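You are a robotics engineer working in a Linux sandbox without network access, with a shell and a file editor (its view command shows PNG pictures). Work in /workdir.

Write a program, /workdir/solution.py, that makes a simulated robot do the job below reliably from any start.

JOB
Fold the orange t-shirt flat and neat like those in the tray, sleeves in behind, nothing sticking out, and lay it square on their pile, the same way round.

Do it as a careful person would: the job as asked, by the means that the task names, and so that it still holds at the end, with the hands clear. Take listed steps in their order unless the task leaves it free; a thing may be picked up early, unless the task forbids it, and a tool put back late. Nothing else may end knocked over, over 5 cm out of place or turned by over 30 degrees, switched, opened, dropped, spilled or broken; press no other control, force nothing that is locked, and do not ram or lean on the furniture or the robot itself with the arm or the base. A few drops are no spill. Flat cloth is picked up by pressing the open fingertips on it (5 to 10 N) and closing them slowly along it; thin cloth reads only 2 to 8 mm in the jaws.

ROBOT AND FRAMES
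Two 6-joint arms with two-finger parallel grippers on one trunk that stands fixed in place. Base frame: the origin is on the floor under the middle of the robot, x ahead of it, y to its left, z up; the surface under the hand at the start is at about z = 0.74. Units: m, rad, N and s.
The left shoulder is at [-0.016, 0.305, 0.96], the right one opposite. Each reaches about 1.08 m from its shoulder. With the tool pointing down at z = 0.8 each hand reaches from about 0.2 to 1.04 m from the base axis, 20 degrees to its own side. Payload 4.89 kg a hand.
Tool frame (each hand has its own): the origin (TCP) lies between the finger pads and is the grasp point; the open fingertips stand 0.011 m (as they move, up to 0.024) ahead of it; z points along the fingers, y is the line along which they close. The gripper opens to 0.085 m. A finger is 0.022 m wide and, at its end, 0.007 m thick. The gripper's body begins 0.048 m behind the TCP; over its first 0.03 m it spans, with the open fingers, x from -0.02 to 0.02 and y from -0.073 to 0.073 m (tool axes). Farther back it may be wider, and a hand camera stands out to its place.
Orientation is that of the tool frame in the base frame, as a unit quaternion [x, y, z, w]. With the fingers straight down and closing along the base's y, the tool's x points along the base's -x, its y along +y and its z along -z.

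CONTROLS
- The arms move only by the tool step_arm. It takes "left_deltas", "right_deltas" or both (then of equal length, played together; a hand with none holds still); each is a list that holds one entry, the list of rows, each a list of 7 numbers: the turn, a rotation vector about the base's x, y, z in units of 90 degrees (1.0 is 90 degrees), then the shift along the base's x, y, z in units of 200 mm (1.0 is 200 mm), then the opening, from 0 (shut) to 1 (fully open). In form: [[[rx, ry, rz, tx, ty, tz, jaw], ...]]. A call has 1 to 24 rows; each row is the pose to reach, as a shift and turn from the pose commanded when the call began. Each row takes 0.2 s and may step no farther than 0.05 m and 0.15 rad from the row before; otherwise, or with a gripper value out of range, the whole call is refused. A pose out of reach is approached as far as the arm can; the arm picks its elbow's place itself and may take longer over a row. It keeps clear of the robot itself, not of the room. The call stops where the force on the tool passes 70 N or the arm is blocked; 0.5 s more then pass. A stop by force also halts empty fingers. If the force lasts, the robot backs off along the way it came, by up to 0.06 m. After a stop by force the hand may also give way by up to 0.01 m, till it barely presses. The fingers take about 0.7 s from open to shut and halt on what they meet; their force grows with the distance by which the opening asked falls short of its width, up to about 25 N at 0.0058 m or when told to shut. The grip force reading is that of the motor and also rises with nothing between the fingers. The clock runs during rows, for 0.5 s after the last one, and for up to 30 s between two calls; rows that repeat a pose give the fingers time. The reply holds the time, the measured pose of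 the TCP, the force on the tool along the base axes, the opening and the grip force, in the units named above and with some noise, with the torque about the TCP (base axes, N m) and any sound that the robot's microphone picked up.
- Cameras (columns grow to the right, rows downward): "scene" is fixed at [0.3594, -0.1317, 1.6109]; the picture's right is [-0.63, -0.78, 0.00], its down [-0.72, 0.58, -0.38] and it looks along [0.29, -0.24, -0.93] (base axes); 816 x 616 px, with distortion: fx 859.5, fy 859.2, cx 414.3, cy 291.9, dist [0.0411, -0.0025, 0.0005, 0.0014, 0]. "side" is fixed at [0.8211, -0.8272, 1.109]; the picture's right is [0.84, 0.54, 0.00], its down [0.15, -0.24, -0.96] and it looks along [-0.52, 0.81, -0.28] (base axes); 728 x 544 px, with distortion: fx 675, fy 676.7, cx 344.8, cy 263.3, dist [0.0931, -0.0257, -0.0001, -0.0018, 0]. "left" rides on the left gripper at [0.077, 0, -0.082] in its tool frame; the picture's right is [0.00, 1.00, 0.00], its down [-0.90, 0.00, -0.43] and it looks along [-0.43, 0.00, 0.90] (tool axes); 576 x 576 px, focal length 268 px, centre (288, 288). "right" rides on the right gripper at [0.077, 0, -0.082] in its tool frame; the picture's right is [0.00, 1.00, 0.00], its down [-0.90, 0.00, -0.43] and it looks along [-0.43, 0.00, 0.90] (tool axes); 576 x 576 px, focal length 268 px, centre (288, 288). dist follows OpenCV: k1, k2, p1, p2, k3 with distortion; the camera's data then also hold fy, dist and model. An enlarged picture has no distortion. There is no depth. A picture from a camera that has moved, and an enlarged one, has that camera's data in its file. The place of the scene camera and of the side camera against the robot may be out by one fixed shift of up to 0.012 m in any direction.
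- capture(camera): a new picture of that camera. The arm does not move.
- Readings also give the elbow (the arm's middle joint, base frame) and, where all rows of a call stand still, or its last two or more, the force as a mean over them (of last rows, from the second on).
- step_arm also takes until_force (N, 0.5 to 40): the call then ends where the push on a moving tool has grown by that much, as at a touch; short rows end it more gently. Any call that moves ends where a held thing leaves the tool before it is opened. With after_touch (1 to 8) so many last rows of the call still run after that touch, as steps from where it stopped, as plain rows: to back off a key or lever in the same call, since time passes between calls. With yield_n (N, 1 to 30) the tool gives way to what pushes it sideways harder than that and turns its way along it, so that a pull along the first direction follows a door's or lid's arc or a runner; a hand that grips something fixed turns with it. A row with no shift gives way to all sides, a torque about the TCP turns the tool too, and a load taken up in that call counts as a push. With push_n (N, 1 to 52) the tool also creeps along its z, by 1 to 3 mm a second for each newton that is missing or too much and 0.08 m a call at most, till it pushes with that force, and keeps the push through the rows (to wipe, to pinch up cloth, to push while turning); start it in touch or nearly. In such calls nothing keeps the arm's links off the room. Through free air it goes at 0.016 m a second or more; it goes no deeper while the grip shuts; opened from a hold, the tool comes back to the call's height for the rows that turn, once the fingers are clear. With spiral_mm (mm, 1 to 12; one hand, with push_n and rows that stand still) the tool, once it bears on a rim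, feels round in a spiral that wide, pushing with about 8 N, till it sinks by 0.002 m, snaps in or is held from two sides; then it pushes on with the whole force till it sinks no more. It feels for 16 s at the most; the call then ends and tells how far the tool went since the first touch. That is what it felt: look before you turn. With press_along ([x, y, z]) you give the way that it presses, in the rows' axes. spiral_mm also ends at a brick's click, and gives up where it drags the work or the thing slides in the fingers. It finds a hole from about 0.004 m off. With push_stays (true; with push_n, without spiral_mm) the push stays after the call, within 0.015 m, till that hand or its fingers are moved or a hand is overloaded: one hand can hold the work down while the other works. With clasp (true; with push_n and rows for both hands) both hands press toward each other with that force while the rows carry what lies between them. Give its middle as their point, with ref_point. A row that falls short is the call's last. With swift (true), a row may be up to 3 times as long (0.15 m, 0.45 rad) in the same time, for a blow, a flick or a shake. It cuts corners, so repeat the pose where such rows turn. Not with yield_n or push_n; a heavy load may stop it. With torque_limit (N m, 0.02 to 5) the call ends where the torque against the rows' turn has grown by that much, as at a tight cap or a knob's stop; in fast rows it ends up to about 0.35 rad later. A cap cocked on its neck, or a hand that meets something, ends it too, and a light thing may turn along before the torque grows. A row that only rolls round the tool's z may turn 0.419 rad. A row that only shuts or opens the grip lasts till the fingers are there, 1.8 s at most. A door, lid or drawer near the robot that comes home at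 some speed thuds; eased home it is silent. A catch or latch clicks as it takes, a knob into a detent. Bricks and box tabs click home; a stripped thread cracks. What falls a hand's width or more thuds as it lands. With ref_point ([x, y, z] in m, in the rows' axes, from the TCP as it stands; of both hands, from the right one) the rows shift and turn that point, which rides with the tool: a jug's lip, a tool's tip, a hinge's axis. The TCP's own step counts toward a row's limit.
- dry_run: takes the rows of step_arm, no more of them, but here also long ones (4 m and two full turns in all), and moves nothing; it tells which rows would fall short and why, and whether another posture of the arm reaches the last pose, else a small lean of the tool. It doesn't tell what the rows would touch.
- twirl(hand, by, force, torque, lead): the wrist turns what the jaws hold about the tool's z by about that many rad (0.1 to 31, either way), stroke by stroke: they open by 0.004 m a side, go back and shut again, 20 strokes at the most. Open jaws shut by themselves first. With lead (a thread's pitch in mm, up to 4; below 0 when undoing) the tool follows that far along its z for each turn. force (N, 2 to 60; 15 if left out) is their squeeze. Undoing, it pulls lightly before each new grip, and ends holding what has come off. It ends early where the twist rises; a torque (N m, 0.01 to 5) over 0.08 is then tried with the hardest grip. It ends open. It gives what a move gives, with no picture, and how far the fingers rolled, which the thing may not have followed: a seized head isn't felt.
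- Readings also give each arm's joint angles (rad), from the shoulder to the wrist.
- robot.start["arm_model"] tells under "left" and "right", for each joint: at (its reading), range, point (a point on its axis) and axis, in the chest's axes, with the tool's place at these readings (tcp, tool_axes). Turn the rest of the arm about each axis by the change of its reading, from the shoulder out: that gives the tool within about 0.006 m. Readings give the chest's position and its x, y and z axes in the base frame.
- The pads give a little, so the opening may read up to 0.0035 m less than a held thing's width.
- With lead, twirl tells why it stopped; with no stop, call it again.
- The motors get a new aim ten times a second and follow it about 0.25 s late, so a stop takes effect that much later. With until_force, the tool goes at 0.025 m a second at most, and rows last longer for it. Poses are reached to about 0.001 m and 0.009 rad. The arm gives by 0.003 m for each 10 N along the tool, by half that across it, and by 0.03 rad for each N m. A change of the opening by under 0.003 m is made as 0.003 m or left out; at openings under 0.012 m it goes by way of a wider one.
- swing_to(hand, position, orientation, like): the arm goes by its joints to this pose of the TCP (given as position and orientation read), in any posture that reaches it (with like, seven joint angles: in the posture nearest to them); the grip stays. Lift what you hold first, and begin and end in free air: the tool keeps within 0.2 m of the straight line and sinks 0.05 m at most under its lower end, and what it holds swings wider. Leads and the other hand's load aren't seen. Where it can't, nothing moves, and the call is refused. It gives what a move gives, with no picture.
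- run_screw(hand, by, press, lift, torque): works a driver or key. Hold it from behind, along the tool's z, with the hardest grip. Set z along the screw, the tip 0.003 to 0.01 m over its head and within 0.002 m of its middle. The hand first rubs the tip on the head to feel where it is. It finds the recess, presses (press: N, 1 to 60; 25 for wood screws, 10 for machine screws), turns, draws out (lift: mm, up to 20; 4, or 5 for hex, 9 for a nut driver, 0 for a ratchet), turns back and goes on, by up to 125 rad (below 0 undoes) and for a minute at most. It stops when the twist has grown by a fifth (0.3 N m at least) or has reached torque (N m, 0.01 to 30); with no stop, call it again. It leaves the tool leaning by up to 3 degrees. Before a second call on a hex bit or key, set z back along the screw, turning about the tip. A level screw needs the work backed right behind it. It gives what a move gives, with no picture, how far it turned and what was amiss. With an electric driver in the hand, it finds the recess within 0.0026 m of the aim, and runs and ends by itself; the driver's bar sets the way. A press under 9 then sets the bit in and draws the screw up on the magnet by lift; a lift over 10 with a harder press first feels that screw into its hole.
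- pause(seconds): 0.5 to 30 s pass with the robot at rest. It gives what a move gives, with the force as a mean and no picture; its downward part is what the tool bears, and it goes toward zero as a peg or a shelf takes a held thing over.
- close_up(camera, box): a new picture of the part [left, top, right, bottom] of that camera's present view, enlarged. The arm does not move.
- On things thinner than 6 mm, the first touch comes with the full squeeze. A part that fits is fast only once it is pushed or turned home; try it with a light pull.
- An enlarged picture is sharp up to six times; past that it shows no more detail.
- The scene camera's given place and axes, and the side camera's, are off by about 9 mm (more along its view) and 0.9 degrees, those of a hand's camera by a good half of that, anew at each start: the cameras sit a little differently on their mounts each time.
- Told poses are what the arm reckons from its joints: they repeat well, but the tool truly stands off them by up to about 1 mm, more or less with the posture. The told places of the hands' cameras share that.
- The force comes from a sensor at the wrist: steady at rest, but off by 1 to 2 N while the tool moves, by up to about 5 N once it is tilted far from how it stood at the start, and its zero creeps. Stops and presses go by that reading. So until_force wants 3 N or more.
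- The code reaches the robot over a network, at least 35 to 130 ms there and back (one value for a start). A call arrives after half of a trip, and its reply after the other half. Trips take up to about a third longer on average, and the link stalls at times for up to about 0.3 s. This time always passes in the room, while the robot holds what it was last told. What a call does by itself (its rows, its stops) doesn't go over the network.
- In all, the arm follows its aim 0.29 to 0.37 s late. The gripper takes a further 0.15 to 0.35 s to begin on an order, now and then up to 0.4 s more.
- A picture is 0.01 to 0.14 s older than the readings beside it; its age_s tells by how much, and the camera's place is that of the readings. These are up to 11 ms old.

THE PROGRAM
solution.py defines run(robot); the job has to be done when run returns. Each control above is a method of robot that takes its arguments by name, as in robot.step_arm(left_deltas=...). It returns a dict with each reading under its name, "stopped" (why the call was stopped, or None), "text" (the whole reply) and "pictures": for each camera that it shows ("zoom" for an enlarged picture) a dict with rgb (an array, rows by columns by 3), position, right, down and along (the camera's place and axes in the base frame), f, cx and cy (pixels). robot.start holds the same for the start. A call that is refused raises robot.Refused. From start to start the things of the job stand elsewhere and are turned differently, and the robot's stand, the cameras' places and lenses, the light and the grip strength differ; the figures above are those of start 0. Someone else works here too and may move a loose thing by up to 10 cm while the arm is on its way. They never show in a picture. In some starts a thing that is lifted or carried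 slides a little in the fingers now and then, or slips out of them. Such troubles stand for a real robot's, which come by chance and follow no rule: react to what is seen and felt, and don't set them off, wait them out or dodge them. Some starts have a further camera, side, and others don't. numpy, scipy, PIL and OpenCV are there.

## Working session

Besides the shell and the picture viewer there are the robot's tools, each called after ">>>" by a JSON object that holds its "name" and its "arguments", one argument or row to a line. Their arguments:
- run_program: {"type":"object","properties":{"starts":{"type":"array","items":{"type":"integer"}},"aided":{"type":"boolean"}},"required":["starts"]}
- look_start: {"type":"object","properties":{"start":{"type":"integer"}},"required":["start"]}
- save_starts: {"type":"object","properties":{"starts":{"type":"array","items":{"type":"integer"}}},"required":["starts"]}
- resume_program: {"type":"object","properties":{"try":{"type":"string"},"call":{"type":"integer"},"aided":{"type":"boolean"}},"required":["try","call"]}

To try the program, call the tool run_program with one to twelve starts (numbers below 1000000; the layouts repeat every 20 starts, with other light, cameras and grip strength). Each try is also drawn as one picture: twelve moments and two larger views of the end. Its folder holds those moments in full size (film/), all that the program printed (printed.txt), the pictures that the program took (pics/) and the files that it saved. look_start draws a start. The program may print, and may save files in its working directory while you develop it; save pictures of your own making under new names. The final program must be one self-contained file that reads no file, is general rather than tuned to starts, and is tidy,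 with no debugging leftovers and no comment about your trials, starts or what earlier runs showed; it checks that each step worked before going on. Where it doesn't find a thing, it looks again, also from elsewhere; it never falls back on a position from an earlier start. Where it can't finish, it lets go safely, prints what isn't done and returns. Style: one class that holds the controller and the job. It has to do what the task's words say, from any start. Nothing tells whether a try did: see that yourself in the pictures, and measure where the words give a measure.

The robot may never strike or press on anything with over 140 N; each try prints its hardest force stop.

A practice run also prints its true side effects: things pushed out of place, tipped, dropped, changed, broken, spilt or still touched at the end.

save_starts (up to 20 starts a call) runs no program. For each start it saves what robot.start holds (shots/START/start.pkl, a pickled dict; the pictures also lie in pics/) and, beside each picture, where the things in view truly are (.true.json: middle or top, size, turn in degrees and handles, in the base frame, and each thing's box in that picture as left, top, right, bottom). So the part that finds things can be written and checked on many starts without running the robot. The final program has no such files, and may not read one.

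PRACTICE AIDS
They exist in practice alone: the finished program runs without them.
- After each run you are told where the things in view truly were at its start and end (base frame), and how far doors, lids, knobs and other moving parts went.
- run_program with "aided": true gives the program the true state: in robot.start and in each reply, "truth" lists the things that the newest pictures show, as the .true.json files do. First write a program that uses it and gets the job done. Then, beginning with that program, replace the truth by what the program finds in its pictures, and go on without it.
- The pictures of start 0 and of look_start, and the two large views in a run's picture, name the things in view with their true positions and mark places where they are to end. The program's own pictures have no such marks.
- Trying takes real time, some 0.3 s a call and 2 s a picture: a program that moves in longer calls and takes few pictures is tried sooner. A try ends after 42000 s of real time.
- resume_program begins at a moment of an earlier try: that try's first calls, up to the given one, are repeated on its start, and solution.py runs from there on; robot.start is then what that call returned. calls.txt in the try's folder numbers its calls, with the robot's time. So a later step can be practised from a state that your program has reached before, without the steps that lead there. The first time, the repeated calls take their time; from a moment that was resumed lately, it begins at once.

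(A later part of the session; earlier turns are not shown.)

View /workdir/view/all_scene.png

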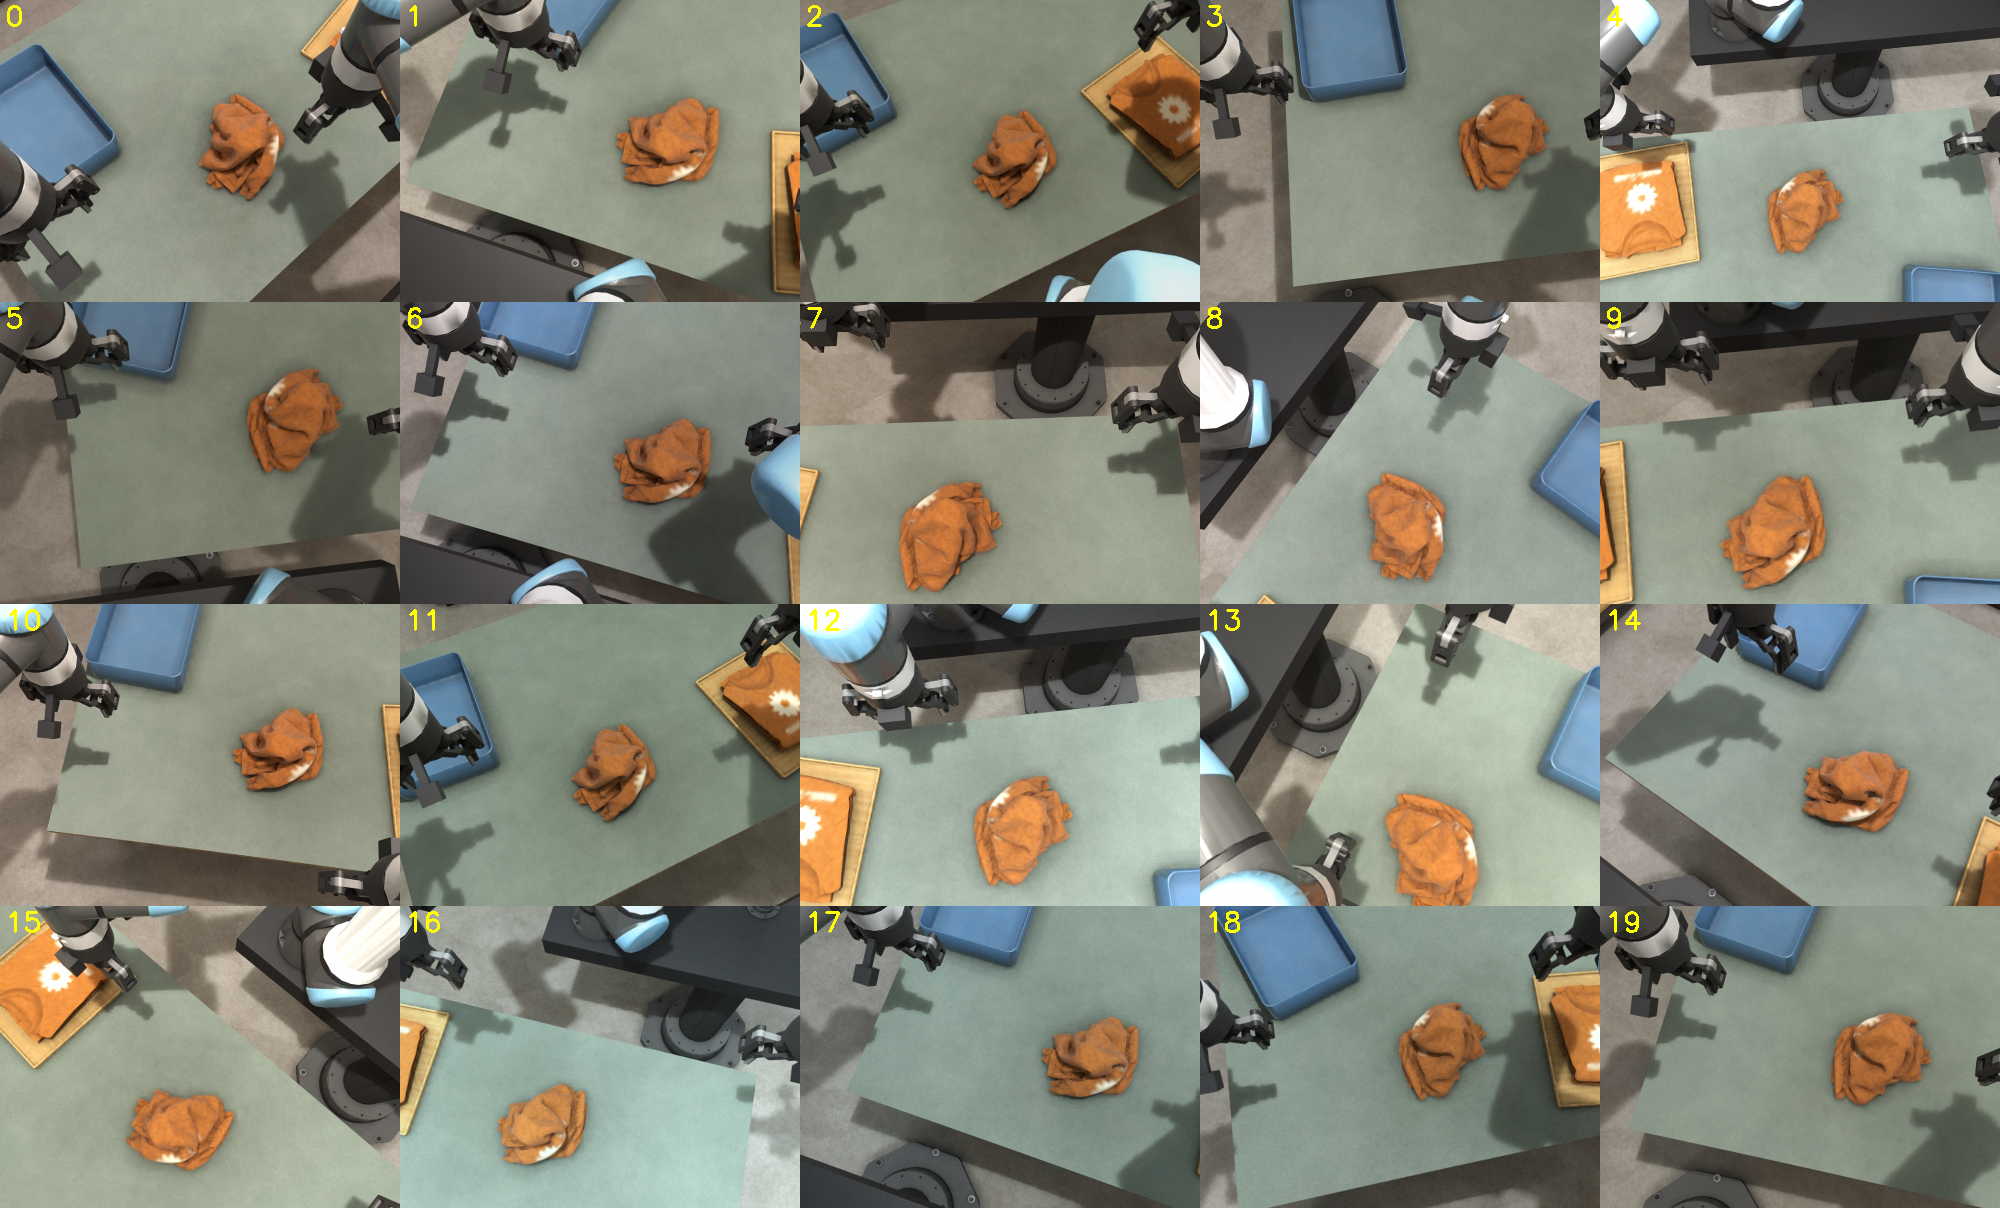

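View /workdir/view/all_right.png

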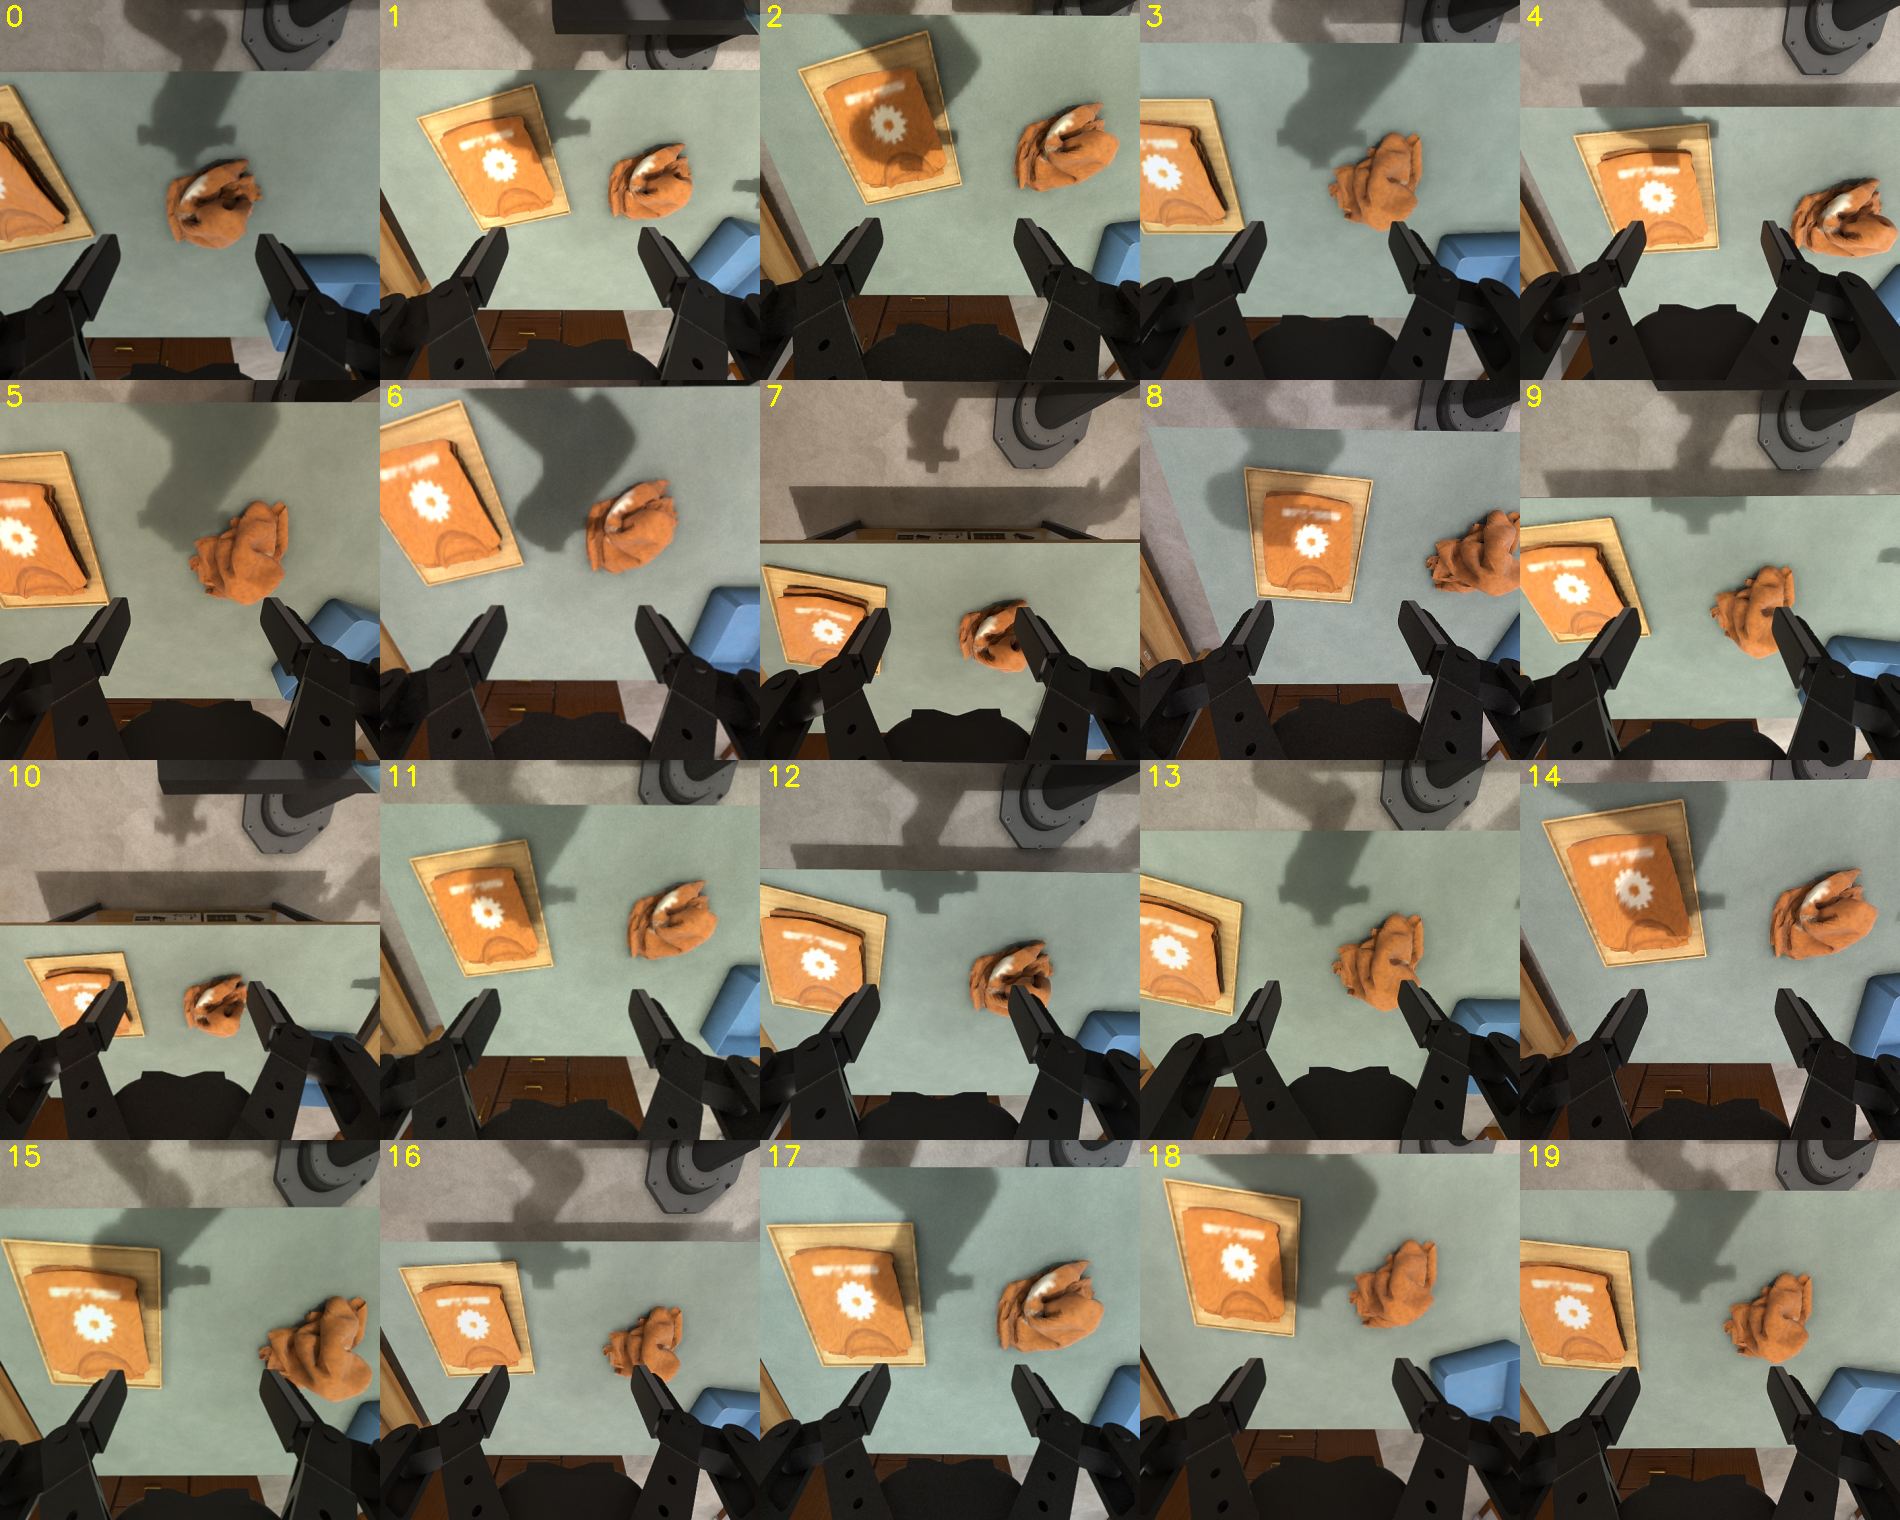

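View /workdir/view/all_left.png

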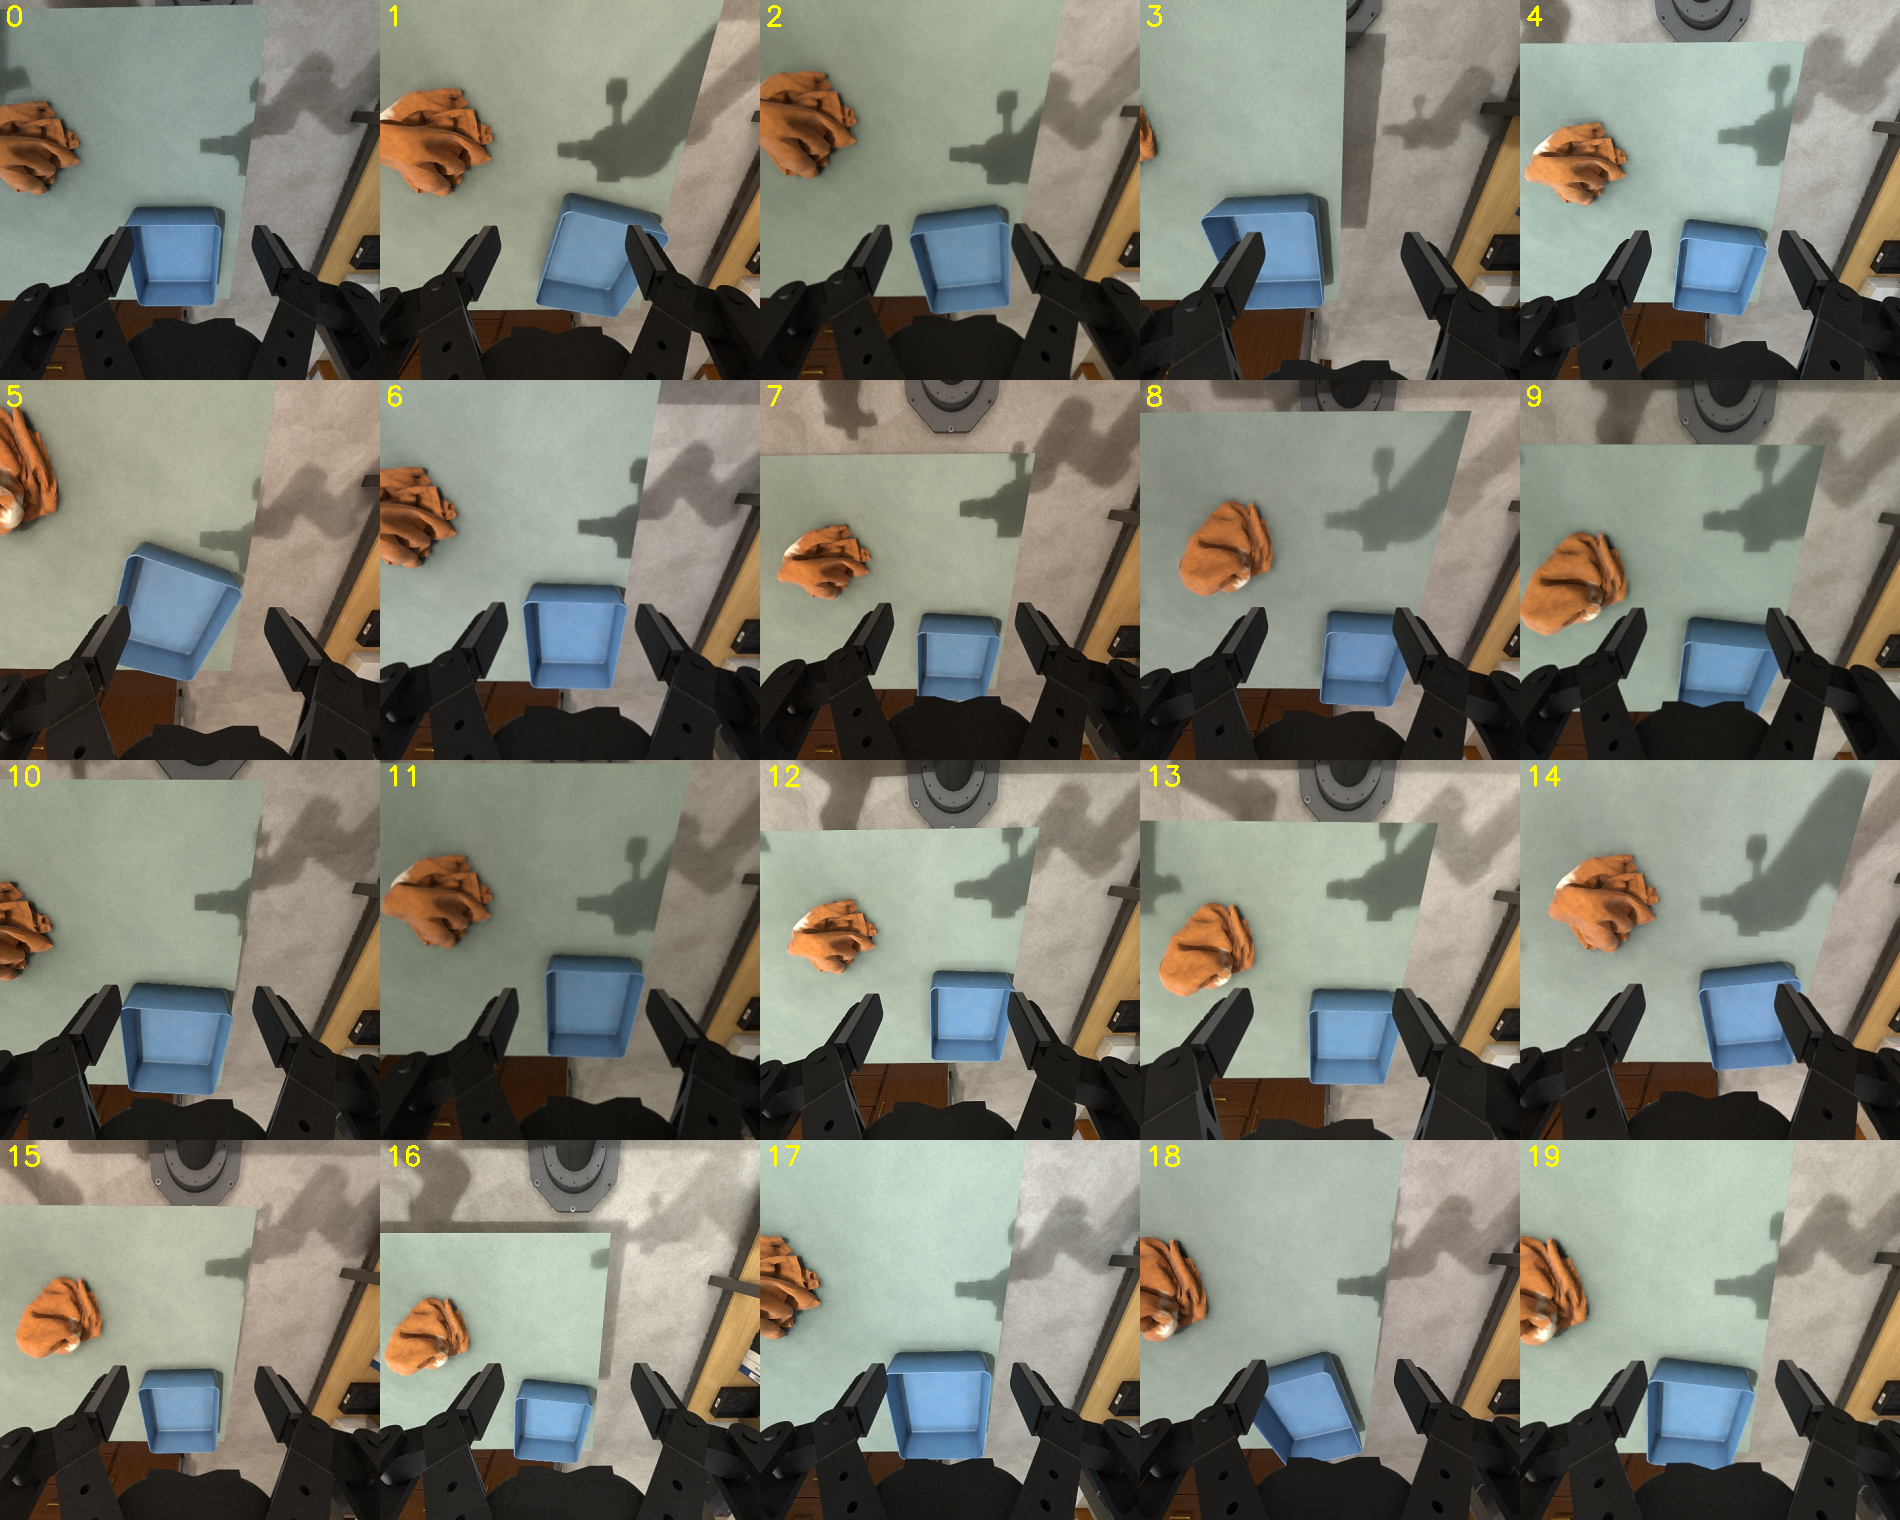

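```bash
cd /workdir; python3 -c "
import pickle, json, glob
for i in range(20):
    s=pickle.load(open(f'shots/{i}/start.pkl','rb'))
    th={}
    for f in glob.glob(f'shots/{i}/pics/*.true.json'):
        for t in json.load(open(f))['things']:
            t.pop('box',None); th[t['name']]=t
    print(i,'L',s['left_position'],'R',s['right_position'],'chest',s['chest position'],'scene',s['pictures']['scene']['position'], 'side', s['pictures']['side']['position'])
    for t in th.values():
        t.pop('corners',None); t.pop('own_corners',None) if 'orange' in t['name'] else None
        print('    ',t)
"; python3 -c "
import pkgutil; print([m.name for m in pkgutil.iter_modules() if 'site-packages' in str(m.module_finder) or 'dist-packages' in str(m.module_finder)])"; python3 --version; lscpu | head -30
```

```text
0 L [0.5566, -0.0665, 1.0637] R [0.4467, -0.4731, 1.0092] chest [0.0001, -0.0, 0.9599] scene [ 0.3594 -0.1317  1.6109] side [ 0.8211 -0.8272  1.109 ]
     {'name': 'orange t-shirt', 'centre': [0.561, -0.43, 0.775], 'top_z': 0.868, 'lies_open': 0.17, 'neck': [0.47, -0.377, 0.741]}
     {'name': 'wash tub', 'centre': [0.868, -0.115, 0.782], 'size': [0.23, 0.3, 0.085], 'yaw': -90.0, 'tilt': 0, 'foot_top_z': [0.74, 0.825]}
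1 L [0.4692, -0.0725, 1.0242] R [0.3599, -0.5223, 1.0885] chest [-0.0001, 0.0001, 0.9598] scene [ 0.2631 -0.2473  1.6304] side [ 1.3642 -0.1867  1.2033]
     {'name': 'orange t-shirt', 'centre': [0.461, -0.33, 0.775], 'top_z': 0.868, 'lies_open': 0.17, 'neck': [0.37, -0.277, 0.741]}
     {'name': 'folded club shirt', 'centre': [0.434, -0.686, 0.755], 'size': [0.215, 0.244, 0.021], 'yaw': -77.0, 'tilt': 0, 'foot_top_z': [0.743, 0.767]}
     {'name': 'wash tub', 'centre': [0.741, -0.009, 0.782], 'size': [0.23, 0.3, 0.085], 'yaw': -106.0, 'tilt': 0, 'foot_top_z': [0.74, 0.825]}
     {'name': 'shirt tray', 'centre': [0.432, -0.691, 0.747], 'size': [0.27, 0.32, 0.014], 'yaw': -76.0, 'tilt': 0, 'foot_top_z': [0.74, 0.754]}
2 L [0.5557, -0.0754, 1.0545] R [0.4897, -0.6362, 1.0913] chest [0.0001, -0.0001, 0.9599] scene [ 0.2093 -0.2054  1.6491] side [-0.1374 -0.7417  1.2435]
     {'name': 'orange t-shirt', 'centre': [0.511, -0.38, 0.775], 'top_z': 0.868, 'lies_open': 0.17, 'neck': [0.42, -0.327, 0.741]}
     {'name': 'folded club shirt', 'centre': [0.483, -0.766, 0.755], 'size': [0.215, 0.244, 0.021], 'yaw': -78.0, 'tilt': 0, 'foot_top_z': [0.743, 0.767]}
     {'name': 'shirt tray', 'centre': [0.482, -0.771, 0.747], 'size': [0.27, 0.32, 0.014], 'yaw': -77.0, 'tilt': 0, 'foot_top_z': [0.74, 0.754]}
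     {'name': 'wash tub', 'centre': [0.865, -0.038, 0.782], 'size': [0.23, 0.3, 0.085], 'yaw': -82.0, 'tilt': 0, 'foot_top_z': [0.74, 0.825]}
3 L [0.5602, -0.0043, 1.0413] R [0.4453, -0.5689, 1.0376] chest [-0.0, -0.0001, 0.96] scene [ 0.2864 -0.2104  1.6705] side [ 1.0529 -0.6121  1.2353]
     {'name': 'orange t-shirt', 'centre': [0.529, -0.46, 0.775], 'top_z': 0.868, 'lies_open': 0.17, 'neck': [0.62, -0.513, 0.741]}
     {'name': 'wash tub', 'centre': [0.824, -0.146, 0.782], 'size': [0.23, 0.3, 0.085], 'yaw': -87.0, 'tilt': 0, 'foot_top_z': [0.74, 0.825]}
     {'name': 'folded club shirt', 'centre': [0.518, -0.921, 0.776], 'size': [0.215, 0.244, 0.021], 'yaw': -89.0, 'tilt': 0, 'foot_top_z': [0.766, 0.786]}
4 L [0.559, 0.0397, 1.0894] R [0.4492, -0.5833, 1.019] chest [0.0001, 0.0001, 0.96] scene [ 0.6644 -0.271   1.7043] side [ 1.1661 -0.5358  1.2315]
     {'name': 'orange t-shirt', 'centre': [0.611, -0.28, 0.775], 'top_z': 0.868, 'lies_open': 0.17, 'neck': [0.52, -0.227, 0.741]}
     {'name': 'folded club shirt', 'centre': [0.57, -0.7, 0.755], 'size': [0.215, 0.244, 0.021], 'yaw': -87.0, 'tilt': 0, 'foot_top_z': [0.743, 0.767]}
     {'name': 'shirt tray', 'centre': [0.568, -0.702, 0.747], 'size': [0.27, 0.32, 0.014], 'yaw': -85.0, 'tilt': 0, 'foot_top_z': [0.74, 0.754]}
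5 L [0.5574, -0.0576, 1.0385] R [0.4135, -0.5152, 1.03] chest [-0.0001, 0.0001, 0.9598] scene [ 0.3638 -0.2174  1.65  ] side [ 1.0627 -0.0444  1.1215]
     {'name': 'orange t-shirt', 'centre': [0.479, -0.41, 0.775], 'top_z': 0.868, 'lies_open': 0.17, 'neck': [0.57, -0.463, 0.741]}
     {'name': 'wash tub', 'centre': [0.767, -0.114, 0.782], 'size': [0.23, 0.3, 0.085], 'yaw': -110.0, 'tilt': 0, 'foot_top_z': [0.74, 0.825]}
     {'name': 'folded club shirt', 'centre': [0.456, -0.861, 0.755], 'size': [0.215, 0.244, 0.021], 'yaw': -88.0, 'tilt': 0, 'foot_top_z': [0.743, 0.767]}
6 L [0.4681, -0.0746, 1.0534] R [0.4488, -0.558, 1.0708] chest [0.0, -0.0001, 0.96] scene [ 0.2518 -0.3144  1.6461] side [ 1.0086 -0.5748  1.1156]
     {'name': 'orange t-shirt', 'centre': [0.461, -0.43, 0.775], 'top_z': 0.868, 'lies_open': 0.17, 'neck': [0.37, -0.377, 0.741]}
     {'name': 'folded club shirt', 'centre': [0.427, -0.837, 0.755], 'size': [0.215, 0.244, 0.021], 'yaw': -78.0, 'tilt': 0, 'foot_top_z': [0.743, 0.767]}
     {'name': 'wash tub', 'centre': [0.767, -0.067, 0.782], 'size': [0.23, 0.3, 0.085], 'yaw': -91.0, 'tilt': 0, 'foot_top_z': [0.74, 0.825]}
     {'name': 'shirt tray', 'centre': [0.425, -0.842, 0.747], 'size': [0.27, 0.32, 0.014], 'yaw': -77.0, 'tilt': 0, 'foot_top_z': [0.74, 0.754]}
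7 L [0.5608, -0.0048, 1.0911] R [0.3891, -0.4478, 1.0236] chest [-0.0001, -0.0001, 0.9599] scene [ 0.731 -0.211  1.615] side [1.0912 0.15   1.0972]
     {'name': 'orange t-shirt', 'centre': [0.661, -0.33, 0.775], 'top_z': 0.868, 'lies_open': 0.17, 'neck': [0.57, -0.277, 0.741]}
8 L [0.4675, -0.0772, 1.06] R [0.4446, -0.6736, 1.0861] chest [0.0001, -0.0, 0.96] scene [ 0.5583 -0.3844  1.6925] side [ 1.1595 -0.4194  1.0929]
     {'name': 'orange t-shirt', 'centre': [0.529, -0.31, 0.775], 'top_z': 0.868, 'lies_open': 0.17, 'neck': [0.62, -0.363, 0.741]}
     {'name': 'folded club shirt', 'centre': [0.505, -0.736, 0.755], 'size': [0.215, 0.244, 0.021], 'yaw': -96.0, 'tilt': 0, 'foot_top_z': [0.743, 0.767]}
     {'name': 'shirt tray', 'centre': [0.506, -0.731, 0.747], 'size': [0.27, 0.32, 0.014], 'yaw': -95.0, 'tilt': 0, 'foot_top_z': [0.74, 0.754]}
9 L [0.4677, -0.0782, 1.0116] R [0.3782, -0.4734, 1.0373] chest [0.0, 0.0002, 0.9601] scene [ 0.6698 -0.3061  1.5806] side [ 1.2903 -0.7991  1.2302]
     {'name': 'orange t-shirt', 'centre': [0.579, -0.36, 0.775], 'top_z': 0.868, 'lies_open': 0.17, 'neck': [0.67, -0.413, 0.741]}
     {'name': 'folded club shirt', 'centre': [0.531, -0.784, 0.755], 'size': [0.215, 0.244, 0.021], 'yaw': -86.0, 'tilt': 0, 'foot_top_z': [0.743, 0.767]}
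10 L [0.6087, -0.0399, 1.0074] R [0.3646, -0.5041, 1.0777] chest [-0.0001, 0.0, 0.96] scene [ 0.3477 -0.2874  1.6605] side [ 1.2201 -0.198   1.1102]
     {'name': 'orange t-shirt', 'centre': [0.661, -0.43, 0.775], 'top_z': 0.868, 'lies_open': 0.17, 'neck': [0.57, -0.377, 0.741]}
     {'name': 'wash tub', 'centre': [0.941, -0.076, 0.782], 'size': [0.23, 0.3, 0.085], 'yaw': -94.0, 'tilt': 0, 'foot_top_z': [0.74, 0.825]}
11 L [0.5595, -0.0316, 1.0798] R [0.5119, -0.5812, 1.1162] chest [-0.0, 0.0002, 0.9598] scene [ 0.2339 -0.1489  1.6521] side [ 0.2074 -0.968   1.2083]
     {'name': 'orange t-shirt', 'centre': [0.561, -0.33, 0.775], 'top_z': 0.868, 'lies_open': 0.17, 'neck': [0.47, -0.277, 0.741]}
     {'name': 'folded club shirt', 'centre': [0.562, -0.776, 0.755], 'size': [0.215, 0.244, 0.021], 'yaw': -83.0, 'tilt': 0, 'foot_top_z': [0.743, 0.767]}
     {'name': 'shirt tray', 'centre': [0.559, -0.782, 0.747], 'size': [0.27, 0.32, 0.014], 'yaw': -82.0, 'tilt': 0, 'foot_top_z': [0.74, 0.754]}
     {'name': 'wash tub', 'centre': [0.846, 0.012, 0.782], 'size': [0.23, 0.3, 0.085], 'yaw': -92.0, 'tilt': 0, 'foot_top_z': [0.74, 0.825]}
12 L [0.4731, -0.028, 1.1112] R [0.3864, -0.4794, 1.0365] chest [0.0001, -0.0001, 0.9602] scene [ 0.5808 -0.3613  1.6344] side [ 0.8203 -0.8275  1.1257]
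     {'name': 'orange t-shirt', 'centre': [0.561, -0.33, 0.775], 'top_z': 0.868, 'lies_open': 0.17, 'neck': [0.47, -0.277, 0.741]}
     {'name': 'folded club shirt', 'centre': [0.528, -0.783, 0.755], 'size': [0.215, 0.244, 0.021], 'yaw': -106.0, 'tilt': 0, 'foot_top_z': [0.743, 0.767]}
     {'name': 'shirt tray', 'centre': [0.529, -0.778, 0.747], 'size': [0.27, 0.32, 0.014], 'yaw': -104.0, 'tilt': 0, 'foot_top_z': [0.74, 0.754]}
13 L [0.4656, -0.088, 1.0658] R [0.4552, -0.4712, 1.0225] chest [-0.0001, 0.0001, 0.9602] scene [ 0.521  -0.3705  1.5912] side [ 0.8849 -0.7116  1.2026]
     {'name': 'orange t-shirt', 'centre': [0.579, -0.36, 0.775], 'top_z': 0.868, 'lies_open': 0.17, 'neck': [0.67, -0.413, 0.741]}
     {'name': 'folded club shirt', 'centre': [0.561, -0.823, 0.776], 'size': [0.215, 0.244, 0.021], 'yaw': -106.0, 'tilt': 0, 'foot_top_z': [0.766, 0.786]}
14 L [0.5575, -0.0556, 1.0596] R [0.5329, -0.5158, 1.0711] chest [-0.0001, 0.0, 0.9599] scene [ 0.2608 -0.3491  1.6244] side [0.9294 0.1926 1.1329]
     {'name': 'orange t-shirt', 'centre': [0.561, -0.28, 0.775], 'top_z': 0.868, 'lies_open': 0.17, 'neck': [0.47, -0.227, 0.741]}
     {'name': 'folded club shirt', 'centre': [0.524, -0.676, 0.755], 'size': [0.215, 0.244, 0.021], 'yaw': -85.0, 'tilt': 0, 'foot_top_z': [0.743, 0.767]}
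     {'name': 'shirt tray', 'centre': [0.521, -0.68, 0.747], 'size': [0.27, 0.32, 0.014], 'yaw': -84.0, 'tilt': 0, 'foot_top_z': [0.74, 0.754]}
     {'name': 'wash tub', 'centre': [0.864, 0.048, 0.782], 'size': [0.23, 0.3, 0.085], 'yaw': -82.0, 'tilt': 0, 'foot_top_z': [0.74, 0.825]}
15 L [0.4736, -0.0213, 1.1122] R [0.4534, -0.6265, 1.0129] chest [-0.0001, 0.0001, 0.9599] scene [ 0.5485 -0.2867  1.7145] side [ 1.1466 -0.5335  1.2535]
     {'name': 'orange t-shirt', 'centre': [0.579, -0.36, 0.775], 'top_z': 0.868, 'lies_open': 0.17, 'neck': [0.67, -0.413, 0.741]}
     {'name': 'folded club shirt', 'centre': [0.531, -0.829, 0.755], 'size': [0.215, 0.244, 0.021], 'yaw': -95.0, 'tilt': 0, 'foot_top_z': [0.743, 0.767]}
     {'name': 'shirt tray', 'centre': [0.533, -0.825, 0.747], 'size': [0.27, 0.32, 0.014], 'yaw': -94.0, 'tilt': 0, 'foot_top_z': [0.74, 0.754]}
16 L [0.4743, -0.0266, 1.1169] R [0.4556, -0.6139, 1.0898] chest [0.0001, 0.0001, 0.9602] scene [ 0.697  -0.2428  1.6931] side [-0.059  -0.758   1.1855]
     {'name': 'orange t-shirt', 'centre': [0.629, -0.41, 0.775], 'top_z': 0.868, 'lies_open': 0.17, 'neck': [0.72, -0.463, 0.741]}
     {'name': 'folded club shirt', 'centre': [0.578, -0.863, 0.755], 'size': [0.215, 0.244, 0.021], 'yaw': -89.0, 'tilt': 0, 'foot_top_z': [0.743, 0.767]}
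     {'name': 'shirt tray', 'centre': [0.576, -0.864, 0.747], 'size': [0.27, 0.32, 0.014], 'yaw': -87.0, 'tilt': 0, 'foot_top_z': [0.74, 0.754]}
17 L [0.5605, -0.0038, 1.0327] R [0.5178, -0.5781, 1.0371] chest [-0.0001, -0.0, 0.96] scene [ 0.3233 -0.2744  1.6794] side [-0.033  -0.8155  1.1313]
     {'name': 'orange t-shirt', 'centre': [0.561, -0.38, 0.775], 'top_z': 0.868, 'lies_open': 0.17, 'neck': [0.47, -0.327, 0.741]}
     {'name': 'folded club shirt', 'centre': [0.561, -0.781, 0.755], 'size': [0.215, 0.244, 0.021], 'yaw': -90.0, 'tilt': 0, 'foot_top_z': [0.743, 0.767]}
     {'name': 'shirt tray', 'centre': [0.562, -0.781, 0.747], 'size': [0.27, 0.32, 0.014], 'yaw': -89.0, 'tilt': 0, 'foot_top_z': [0.74, 0.754]}
     {'name': 'wash tub', 'centre': [0.864, -0.027, 0.782], 'size': [0.23, 0.3, 0.085], 'yaw': -89.0, 'tilt': 0, 'foot_top_z': [0.74, 0.825]}
18 L [0.5582, -0.0491, 1.0366] R [0.5531, -0.5709, 1.1086] chest [0.0001, 0.0001, 0.96] scene [ 0.3089 -0.2616  1.6692] side [ 1.1598 -0.5153  1.1428]
     {'name': 'orange t-shirt', 'centre': [0.579, -0.41, 0.775], 'top_z': 0.868, 'lies_open': 0.17, 'neck': [0.67, -0.463, 0.741]}
     {'name': 'folded club shirt', 'centre': [0.533, -0.791, 0.755], 'size': [0.215, 0.244, 0.021], 'yaw': -99.0, 'tilt': 0, 'foot_top_z': [0.743, 0.767]}
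     {'name': 'shirt tray', 'centre': [0.535, -0.784, 0.747], 'size': [0.27, 0.32, 0.014], 'yaw': -97.0, 'tilt': 0, 'foot_top_z': [0.74, 0.754]}
     {'name': 'wash tub', 'centre': [0.895, -0.114, 0.782], 'size': [0.23, 0.3, 0.085], 'yaw': -71.0, 'tilt': 0, 'foot_top_z': [0.74, 0.825]}
19 L [0.5572, -0.0594, 1.0207] R [0.4876, -0.5614, 1.0721] chest [0.0002, -0.0, 0.9601] scene [ 0.324  -0.2906  1.6386] side [ 1.147  -0.3903  1.1523]
     {'name': 'orange t-shirt', 'centre': [0.579, -0.41, 0.775], 'top_z': 0.868, 'lies_open': 0.17, 'neck': [0.67, -0.463, 0.741]}
     {'name': 'wash tub', 'centre': [0.89, -0.098, 0.782], 'size': [0.23, 0.3, 0.085], 'yaw': -99.0, 'tilt': 0, 'foot_top_z': [0.74, 0.825]}
     {'name': 'folded club shirt', 'centre': [0.571, -0.869, 0.776], 'size': [0.215, 0.244, 0.021], 'yaw': -95.0, 'tilt': 0, 'foot_top_z': [0.766, 0.786]}
['OpenGL', 'PIL', 'absl', 'etils', 'fsspec', 'glfw', 'importlib_resources', 'mujoco', 'numpy', 'scipy', 'typing_extensions', 'zipp']
Python 3.13.15bash: lscpu: command not found
```

>>> {"name": "look_start", "arguments": {
  "start": 4
}}

```text
time: 0.0
left_position: [0.559, 0.0397, 1.0894]
left_orientation: [0.0, 1.0, 0.0, 0.0]
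left_wrist_force: [0.0, 0.0, 0.0]
left_moment: [0.0, 0.0, 0.0]
left_width: 0.0851
left_gripper_force: 0.0
left_joint angles: [0.436, 0.293, 0.0, 1.368, 1.662, 1.571, 0.436]
left_elbow: [0.1679, 0.362, 1.3669]
right_position: [0.4492, -0.5833, 1.019]
right_orientation: [-0.001, 1.0, -0.002, 0.001]
right_wrist_force: [0.0, 0.0, 0.0]
right_moment: [0.0, 0.0, 0.0]
right_width: 0.0851
right_gripper_force: 0.1
right_joint angles: [-0.719, -0.175, 0.0, 2.051, 1.88, 1.573, -0.721]
right_elbow: [0.0092, -0.366, 1.378]
chest position: [0.0001, 0.0001, 0.96]
chest axes: [[1.0, -0.0002, 0.0], [0.0002, 1.0, 0.0], [0.0, 0.0, 1.0]]
pictures: runs/002_start4/pics/000_scene.png, runs/002_start4/pics/000_right.png, runs/002_start4/pics/000_left.png, runs/002_start4/pics/000_side.png
```

View /workdir/runs/002_start4/pics/000_scene.png

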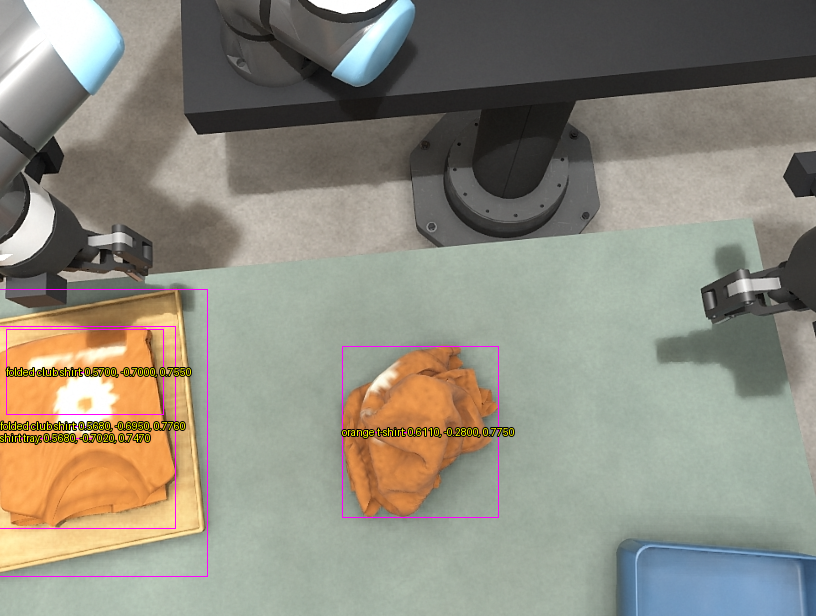

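```bash
cd /workdir; ls; ls runs
```

```text
pics
runs
shots
start0
view
002_start4
```

```bash
mkdir -p /workdir/dev && cd /workdir && cat > dev/base.py <<'EOF'
import time, pickle, os, sys
import numpy as np, cv2
from scipy.spatial.transform import Rotation as Rot

HANDS = ('left', 'right')
def unit(v):
    v = np.asarray(v, float); return v / np.linalg.norm(v)
def frame(z, y):
    z = unit(z); y = np.asarray(y, float); y = unit(y - z * (y @ z))
    return Rot.from_matrix(np.column_stack([np.cross(y, z), y, z]))
def down(yaw=0.0):
    return Rot.from_euler('z', yaw) * Rot.from_quat([0, 1, 0, 0])

class Base:
    def __init__(self, robot):
        self.robot = robot
        self.last = robot.start
        self.pos = {h: np.array(robot.start[h + '_position'], float) for h in HANDS}
        self.rot = {h: Rot.from_quat(robot.start[h + '_orientation']) for h in HANDS}
        self.jaw = {h: float(np.clip(robot.start[h + '_width'] / 0.085, 0, 1)) for h in HANDS}
        for h in HANDS:
            if self.jaw[h] < 0.12: self.jaw[h] = 0.0
        self.t0 = time.time(); self.n = 0
    def log(self, *a):
        print('[%6.1f %6.0f]' % (self.last['time'], time.time() - self.t0), *a, flush=True)
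    def state(self, tag=''):
        r = self.last
        self.log(tag, r['stopped'] or '', *['| %s p%s w%.4f F%s g%.0f' % (h[0], np.round(r[h + '_position'], 3).tolist(), r[h + '_width'], np.round(r[h + '_wrist_force'], 1).tolist(), r[h + '_gripper_force']) for h in HANDS])
    def keep(self, r, tag):
        self.n += 1
        with open('%03d_%s.pkl' % (self.n, tag), 'wb') as f: pickle.dump(r, f)
    def shot(self, cam, tag=''):
        r = self.robot.capture(camera=cam); self.keep(r, tag + cam); return r
    def zoom(self, cam, box, tag=''):
        r = self.robot.close_up(camera=cam, box=box); self.keep(r, tag + 'zoom'); return r
    def play(self, rows, **kw):
        """rows: {hand: [(pos, rot, jaw), ...]}"""
        n = len(next(iter(rows.values())))
        for a in range(0, n, 24):
            args = {}
            for h, rr in rows.items():
                args[h + '_deltas'] = [[[*map(float, (r * self.rot[h].inv()).as_rotvec() / (np.pi / 2)), *map(float, (p - self.pos[h]) / 0.2), float(j)] for p, r, j in rr[a:a + 24]]]
            self.last = self.robot.step_arm(**args, **kw)
            for h, rr in rows.items():
                p, r, j = rr[a:a + 24][-1]
                self.pos[h], self.rot[h], self.jaw[h] = np.array(p), r, j
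                if self.last['stopped'] or 'push_n' in kw or np.linalg.norm(p - self.last[h + '_position']) > 0.008:
                    self.pos[h] = np.array(self.last[h + '_position']); self.rot[h] = Rot.from_quat(self.last[h + '_orientation'])
            if self.last['stopped']: break
        return self.last
    def go(self, step=0.045, turn=0.14, hold=0, **kw):
        """go(left=[(pos, rot, jaw), ...waypoints], right=...)"""
        way = {h: kw.pop(h) for h in HANDS if h in kw}
        way = {h: (w if isinstance(w, list) else [w]) for h, w in way.items()}
        cur = {h: (self.pos[h], self.rot[h], self.jaw[h]) for h in way}
        rows = {h: [] for h in way}
        for k in range(len(next(iter(way.values())))):
            tg = {}
            n = 1
            for h in way:
                w = tuple(way[h][k]) + (None,) * (3 - len(way[h][k]))
                tg[h] = tuple(c if v is None else v for c, v in zip(cur[h], w))
                n = max(n, np.linalg.norm(np.array(tg[h][0]) - cur[h][0]) / step, (tg[h][1] * cur[h][1].inv()).magnitude() / turn)
            n = int(np.ceil(n - 1e-9))
            for h in way:
                p0, r0, j0 = cur[h]; p1, r1, j1 = tg[h]; rv = (r1 * r0.inv()).as_rotvec()
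                for i in range(1, n + 1):
                    s = i / n
                    rows[h].append((p0 + s * (np.array(p1) - p0), Rot.from_rotvec(rv * s) * r0, j0 + s * (j1 - j0)))
                cur[h] = (np.array(p1, float), r1, j1)
        for h in way: rows[h] += [rows[h][-1]] * hold
        return self.play(rows, **kw)
EOF
cat > dev/e1.py <<'EOF'
def run(robot):
    b = Base(robot)
    print(os.getcwd(), sys.version, os.cpu_count())
    th = {t['name']: t for t in robot.start['truth']}
    print(robot.start['truth'])
    c = np.array(th['orange t-shirt']['centre'])
    b.go(right=([0.57, -0.70, 1.0], down())); b.state('over pile')
    print(b.last['text']); print(list(b.last.keys()), list(b.last['pictures'].keys()))
    r = b.shot('right'); b.log('shot'); print(r['text']); print(list(r.keys())); print(r.get('truth'))
    b.zoom('right', [144, 100, 432, 388]); b.log('zoom')
    b.zoom('scene', [0, 300, 250, 560]); b.log('zoom')
    b.zoom('scene', [320, 330, 520, 530]); b.log('zoom')
    b.go(right=([c[0], c[1], 1.0], down())); b.state('over heap')
    b.shot('right')
    b.go(right=([c[0], c[1], 0.81], down(), 1.0)); b.state('down')
    b.go(right=(None, None, 0.0)); b.state('shut')
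    b.go(right=([0.55, -0.3, 1.35], None)); b.state('up')
    b.shot('scene'); b.shot('side'); r = b.shot('right'); print(r.get('truth'))
    b.go(left=([0.45, 0.15, 1.1], frame([0.25, -1, 0.35], [1, 0, 0]) if False else Rot.from_euler('z', -1.4) * Rot.from_euler('y', -1.2) * down())); b.state('left look')
    r = b.shot('left'); print(r.get('truth'))
    print(b.last['text'])
EOF
cat dev/base.py dev/e1.py > solution.py
```

```text
(no output)
```

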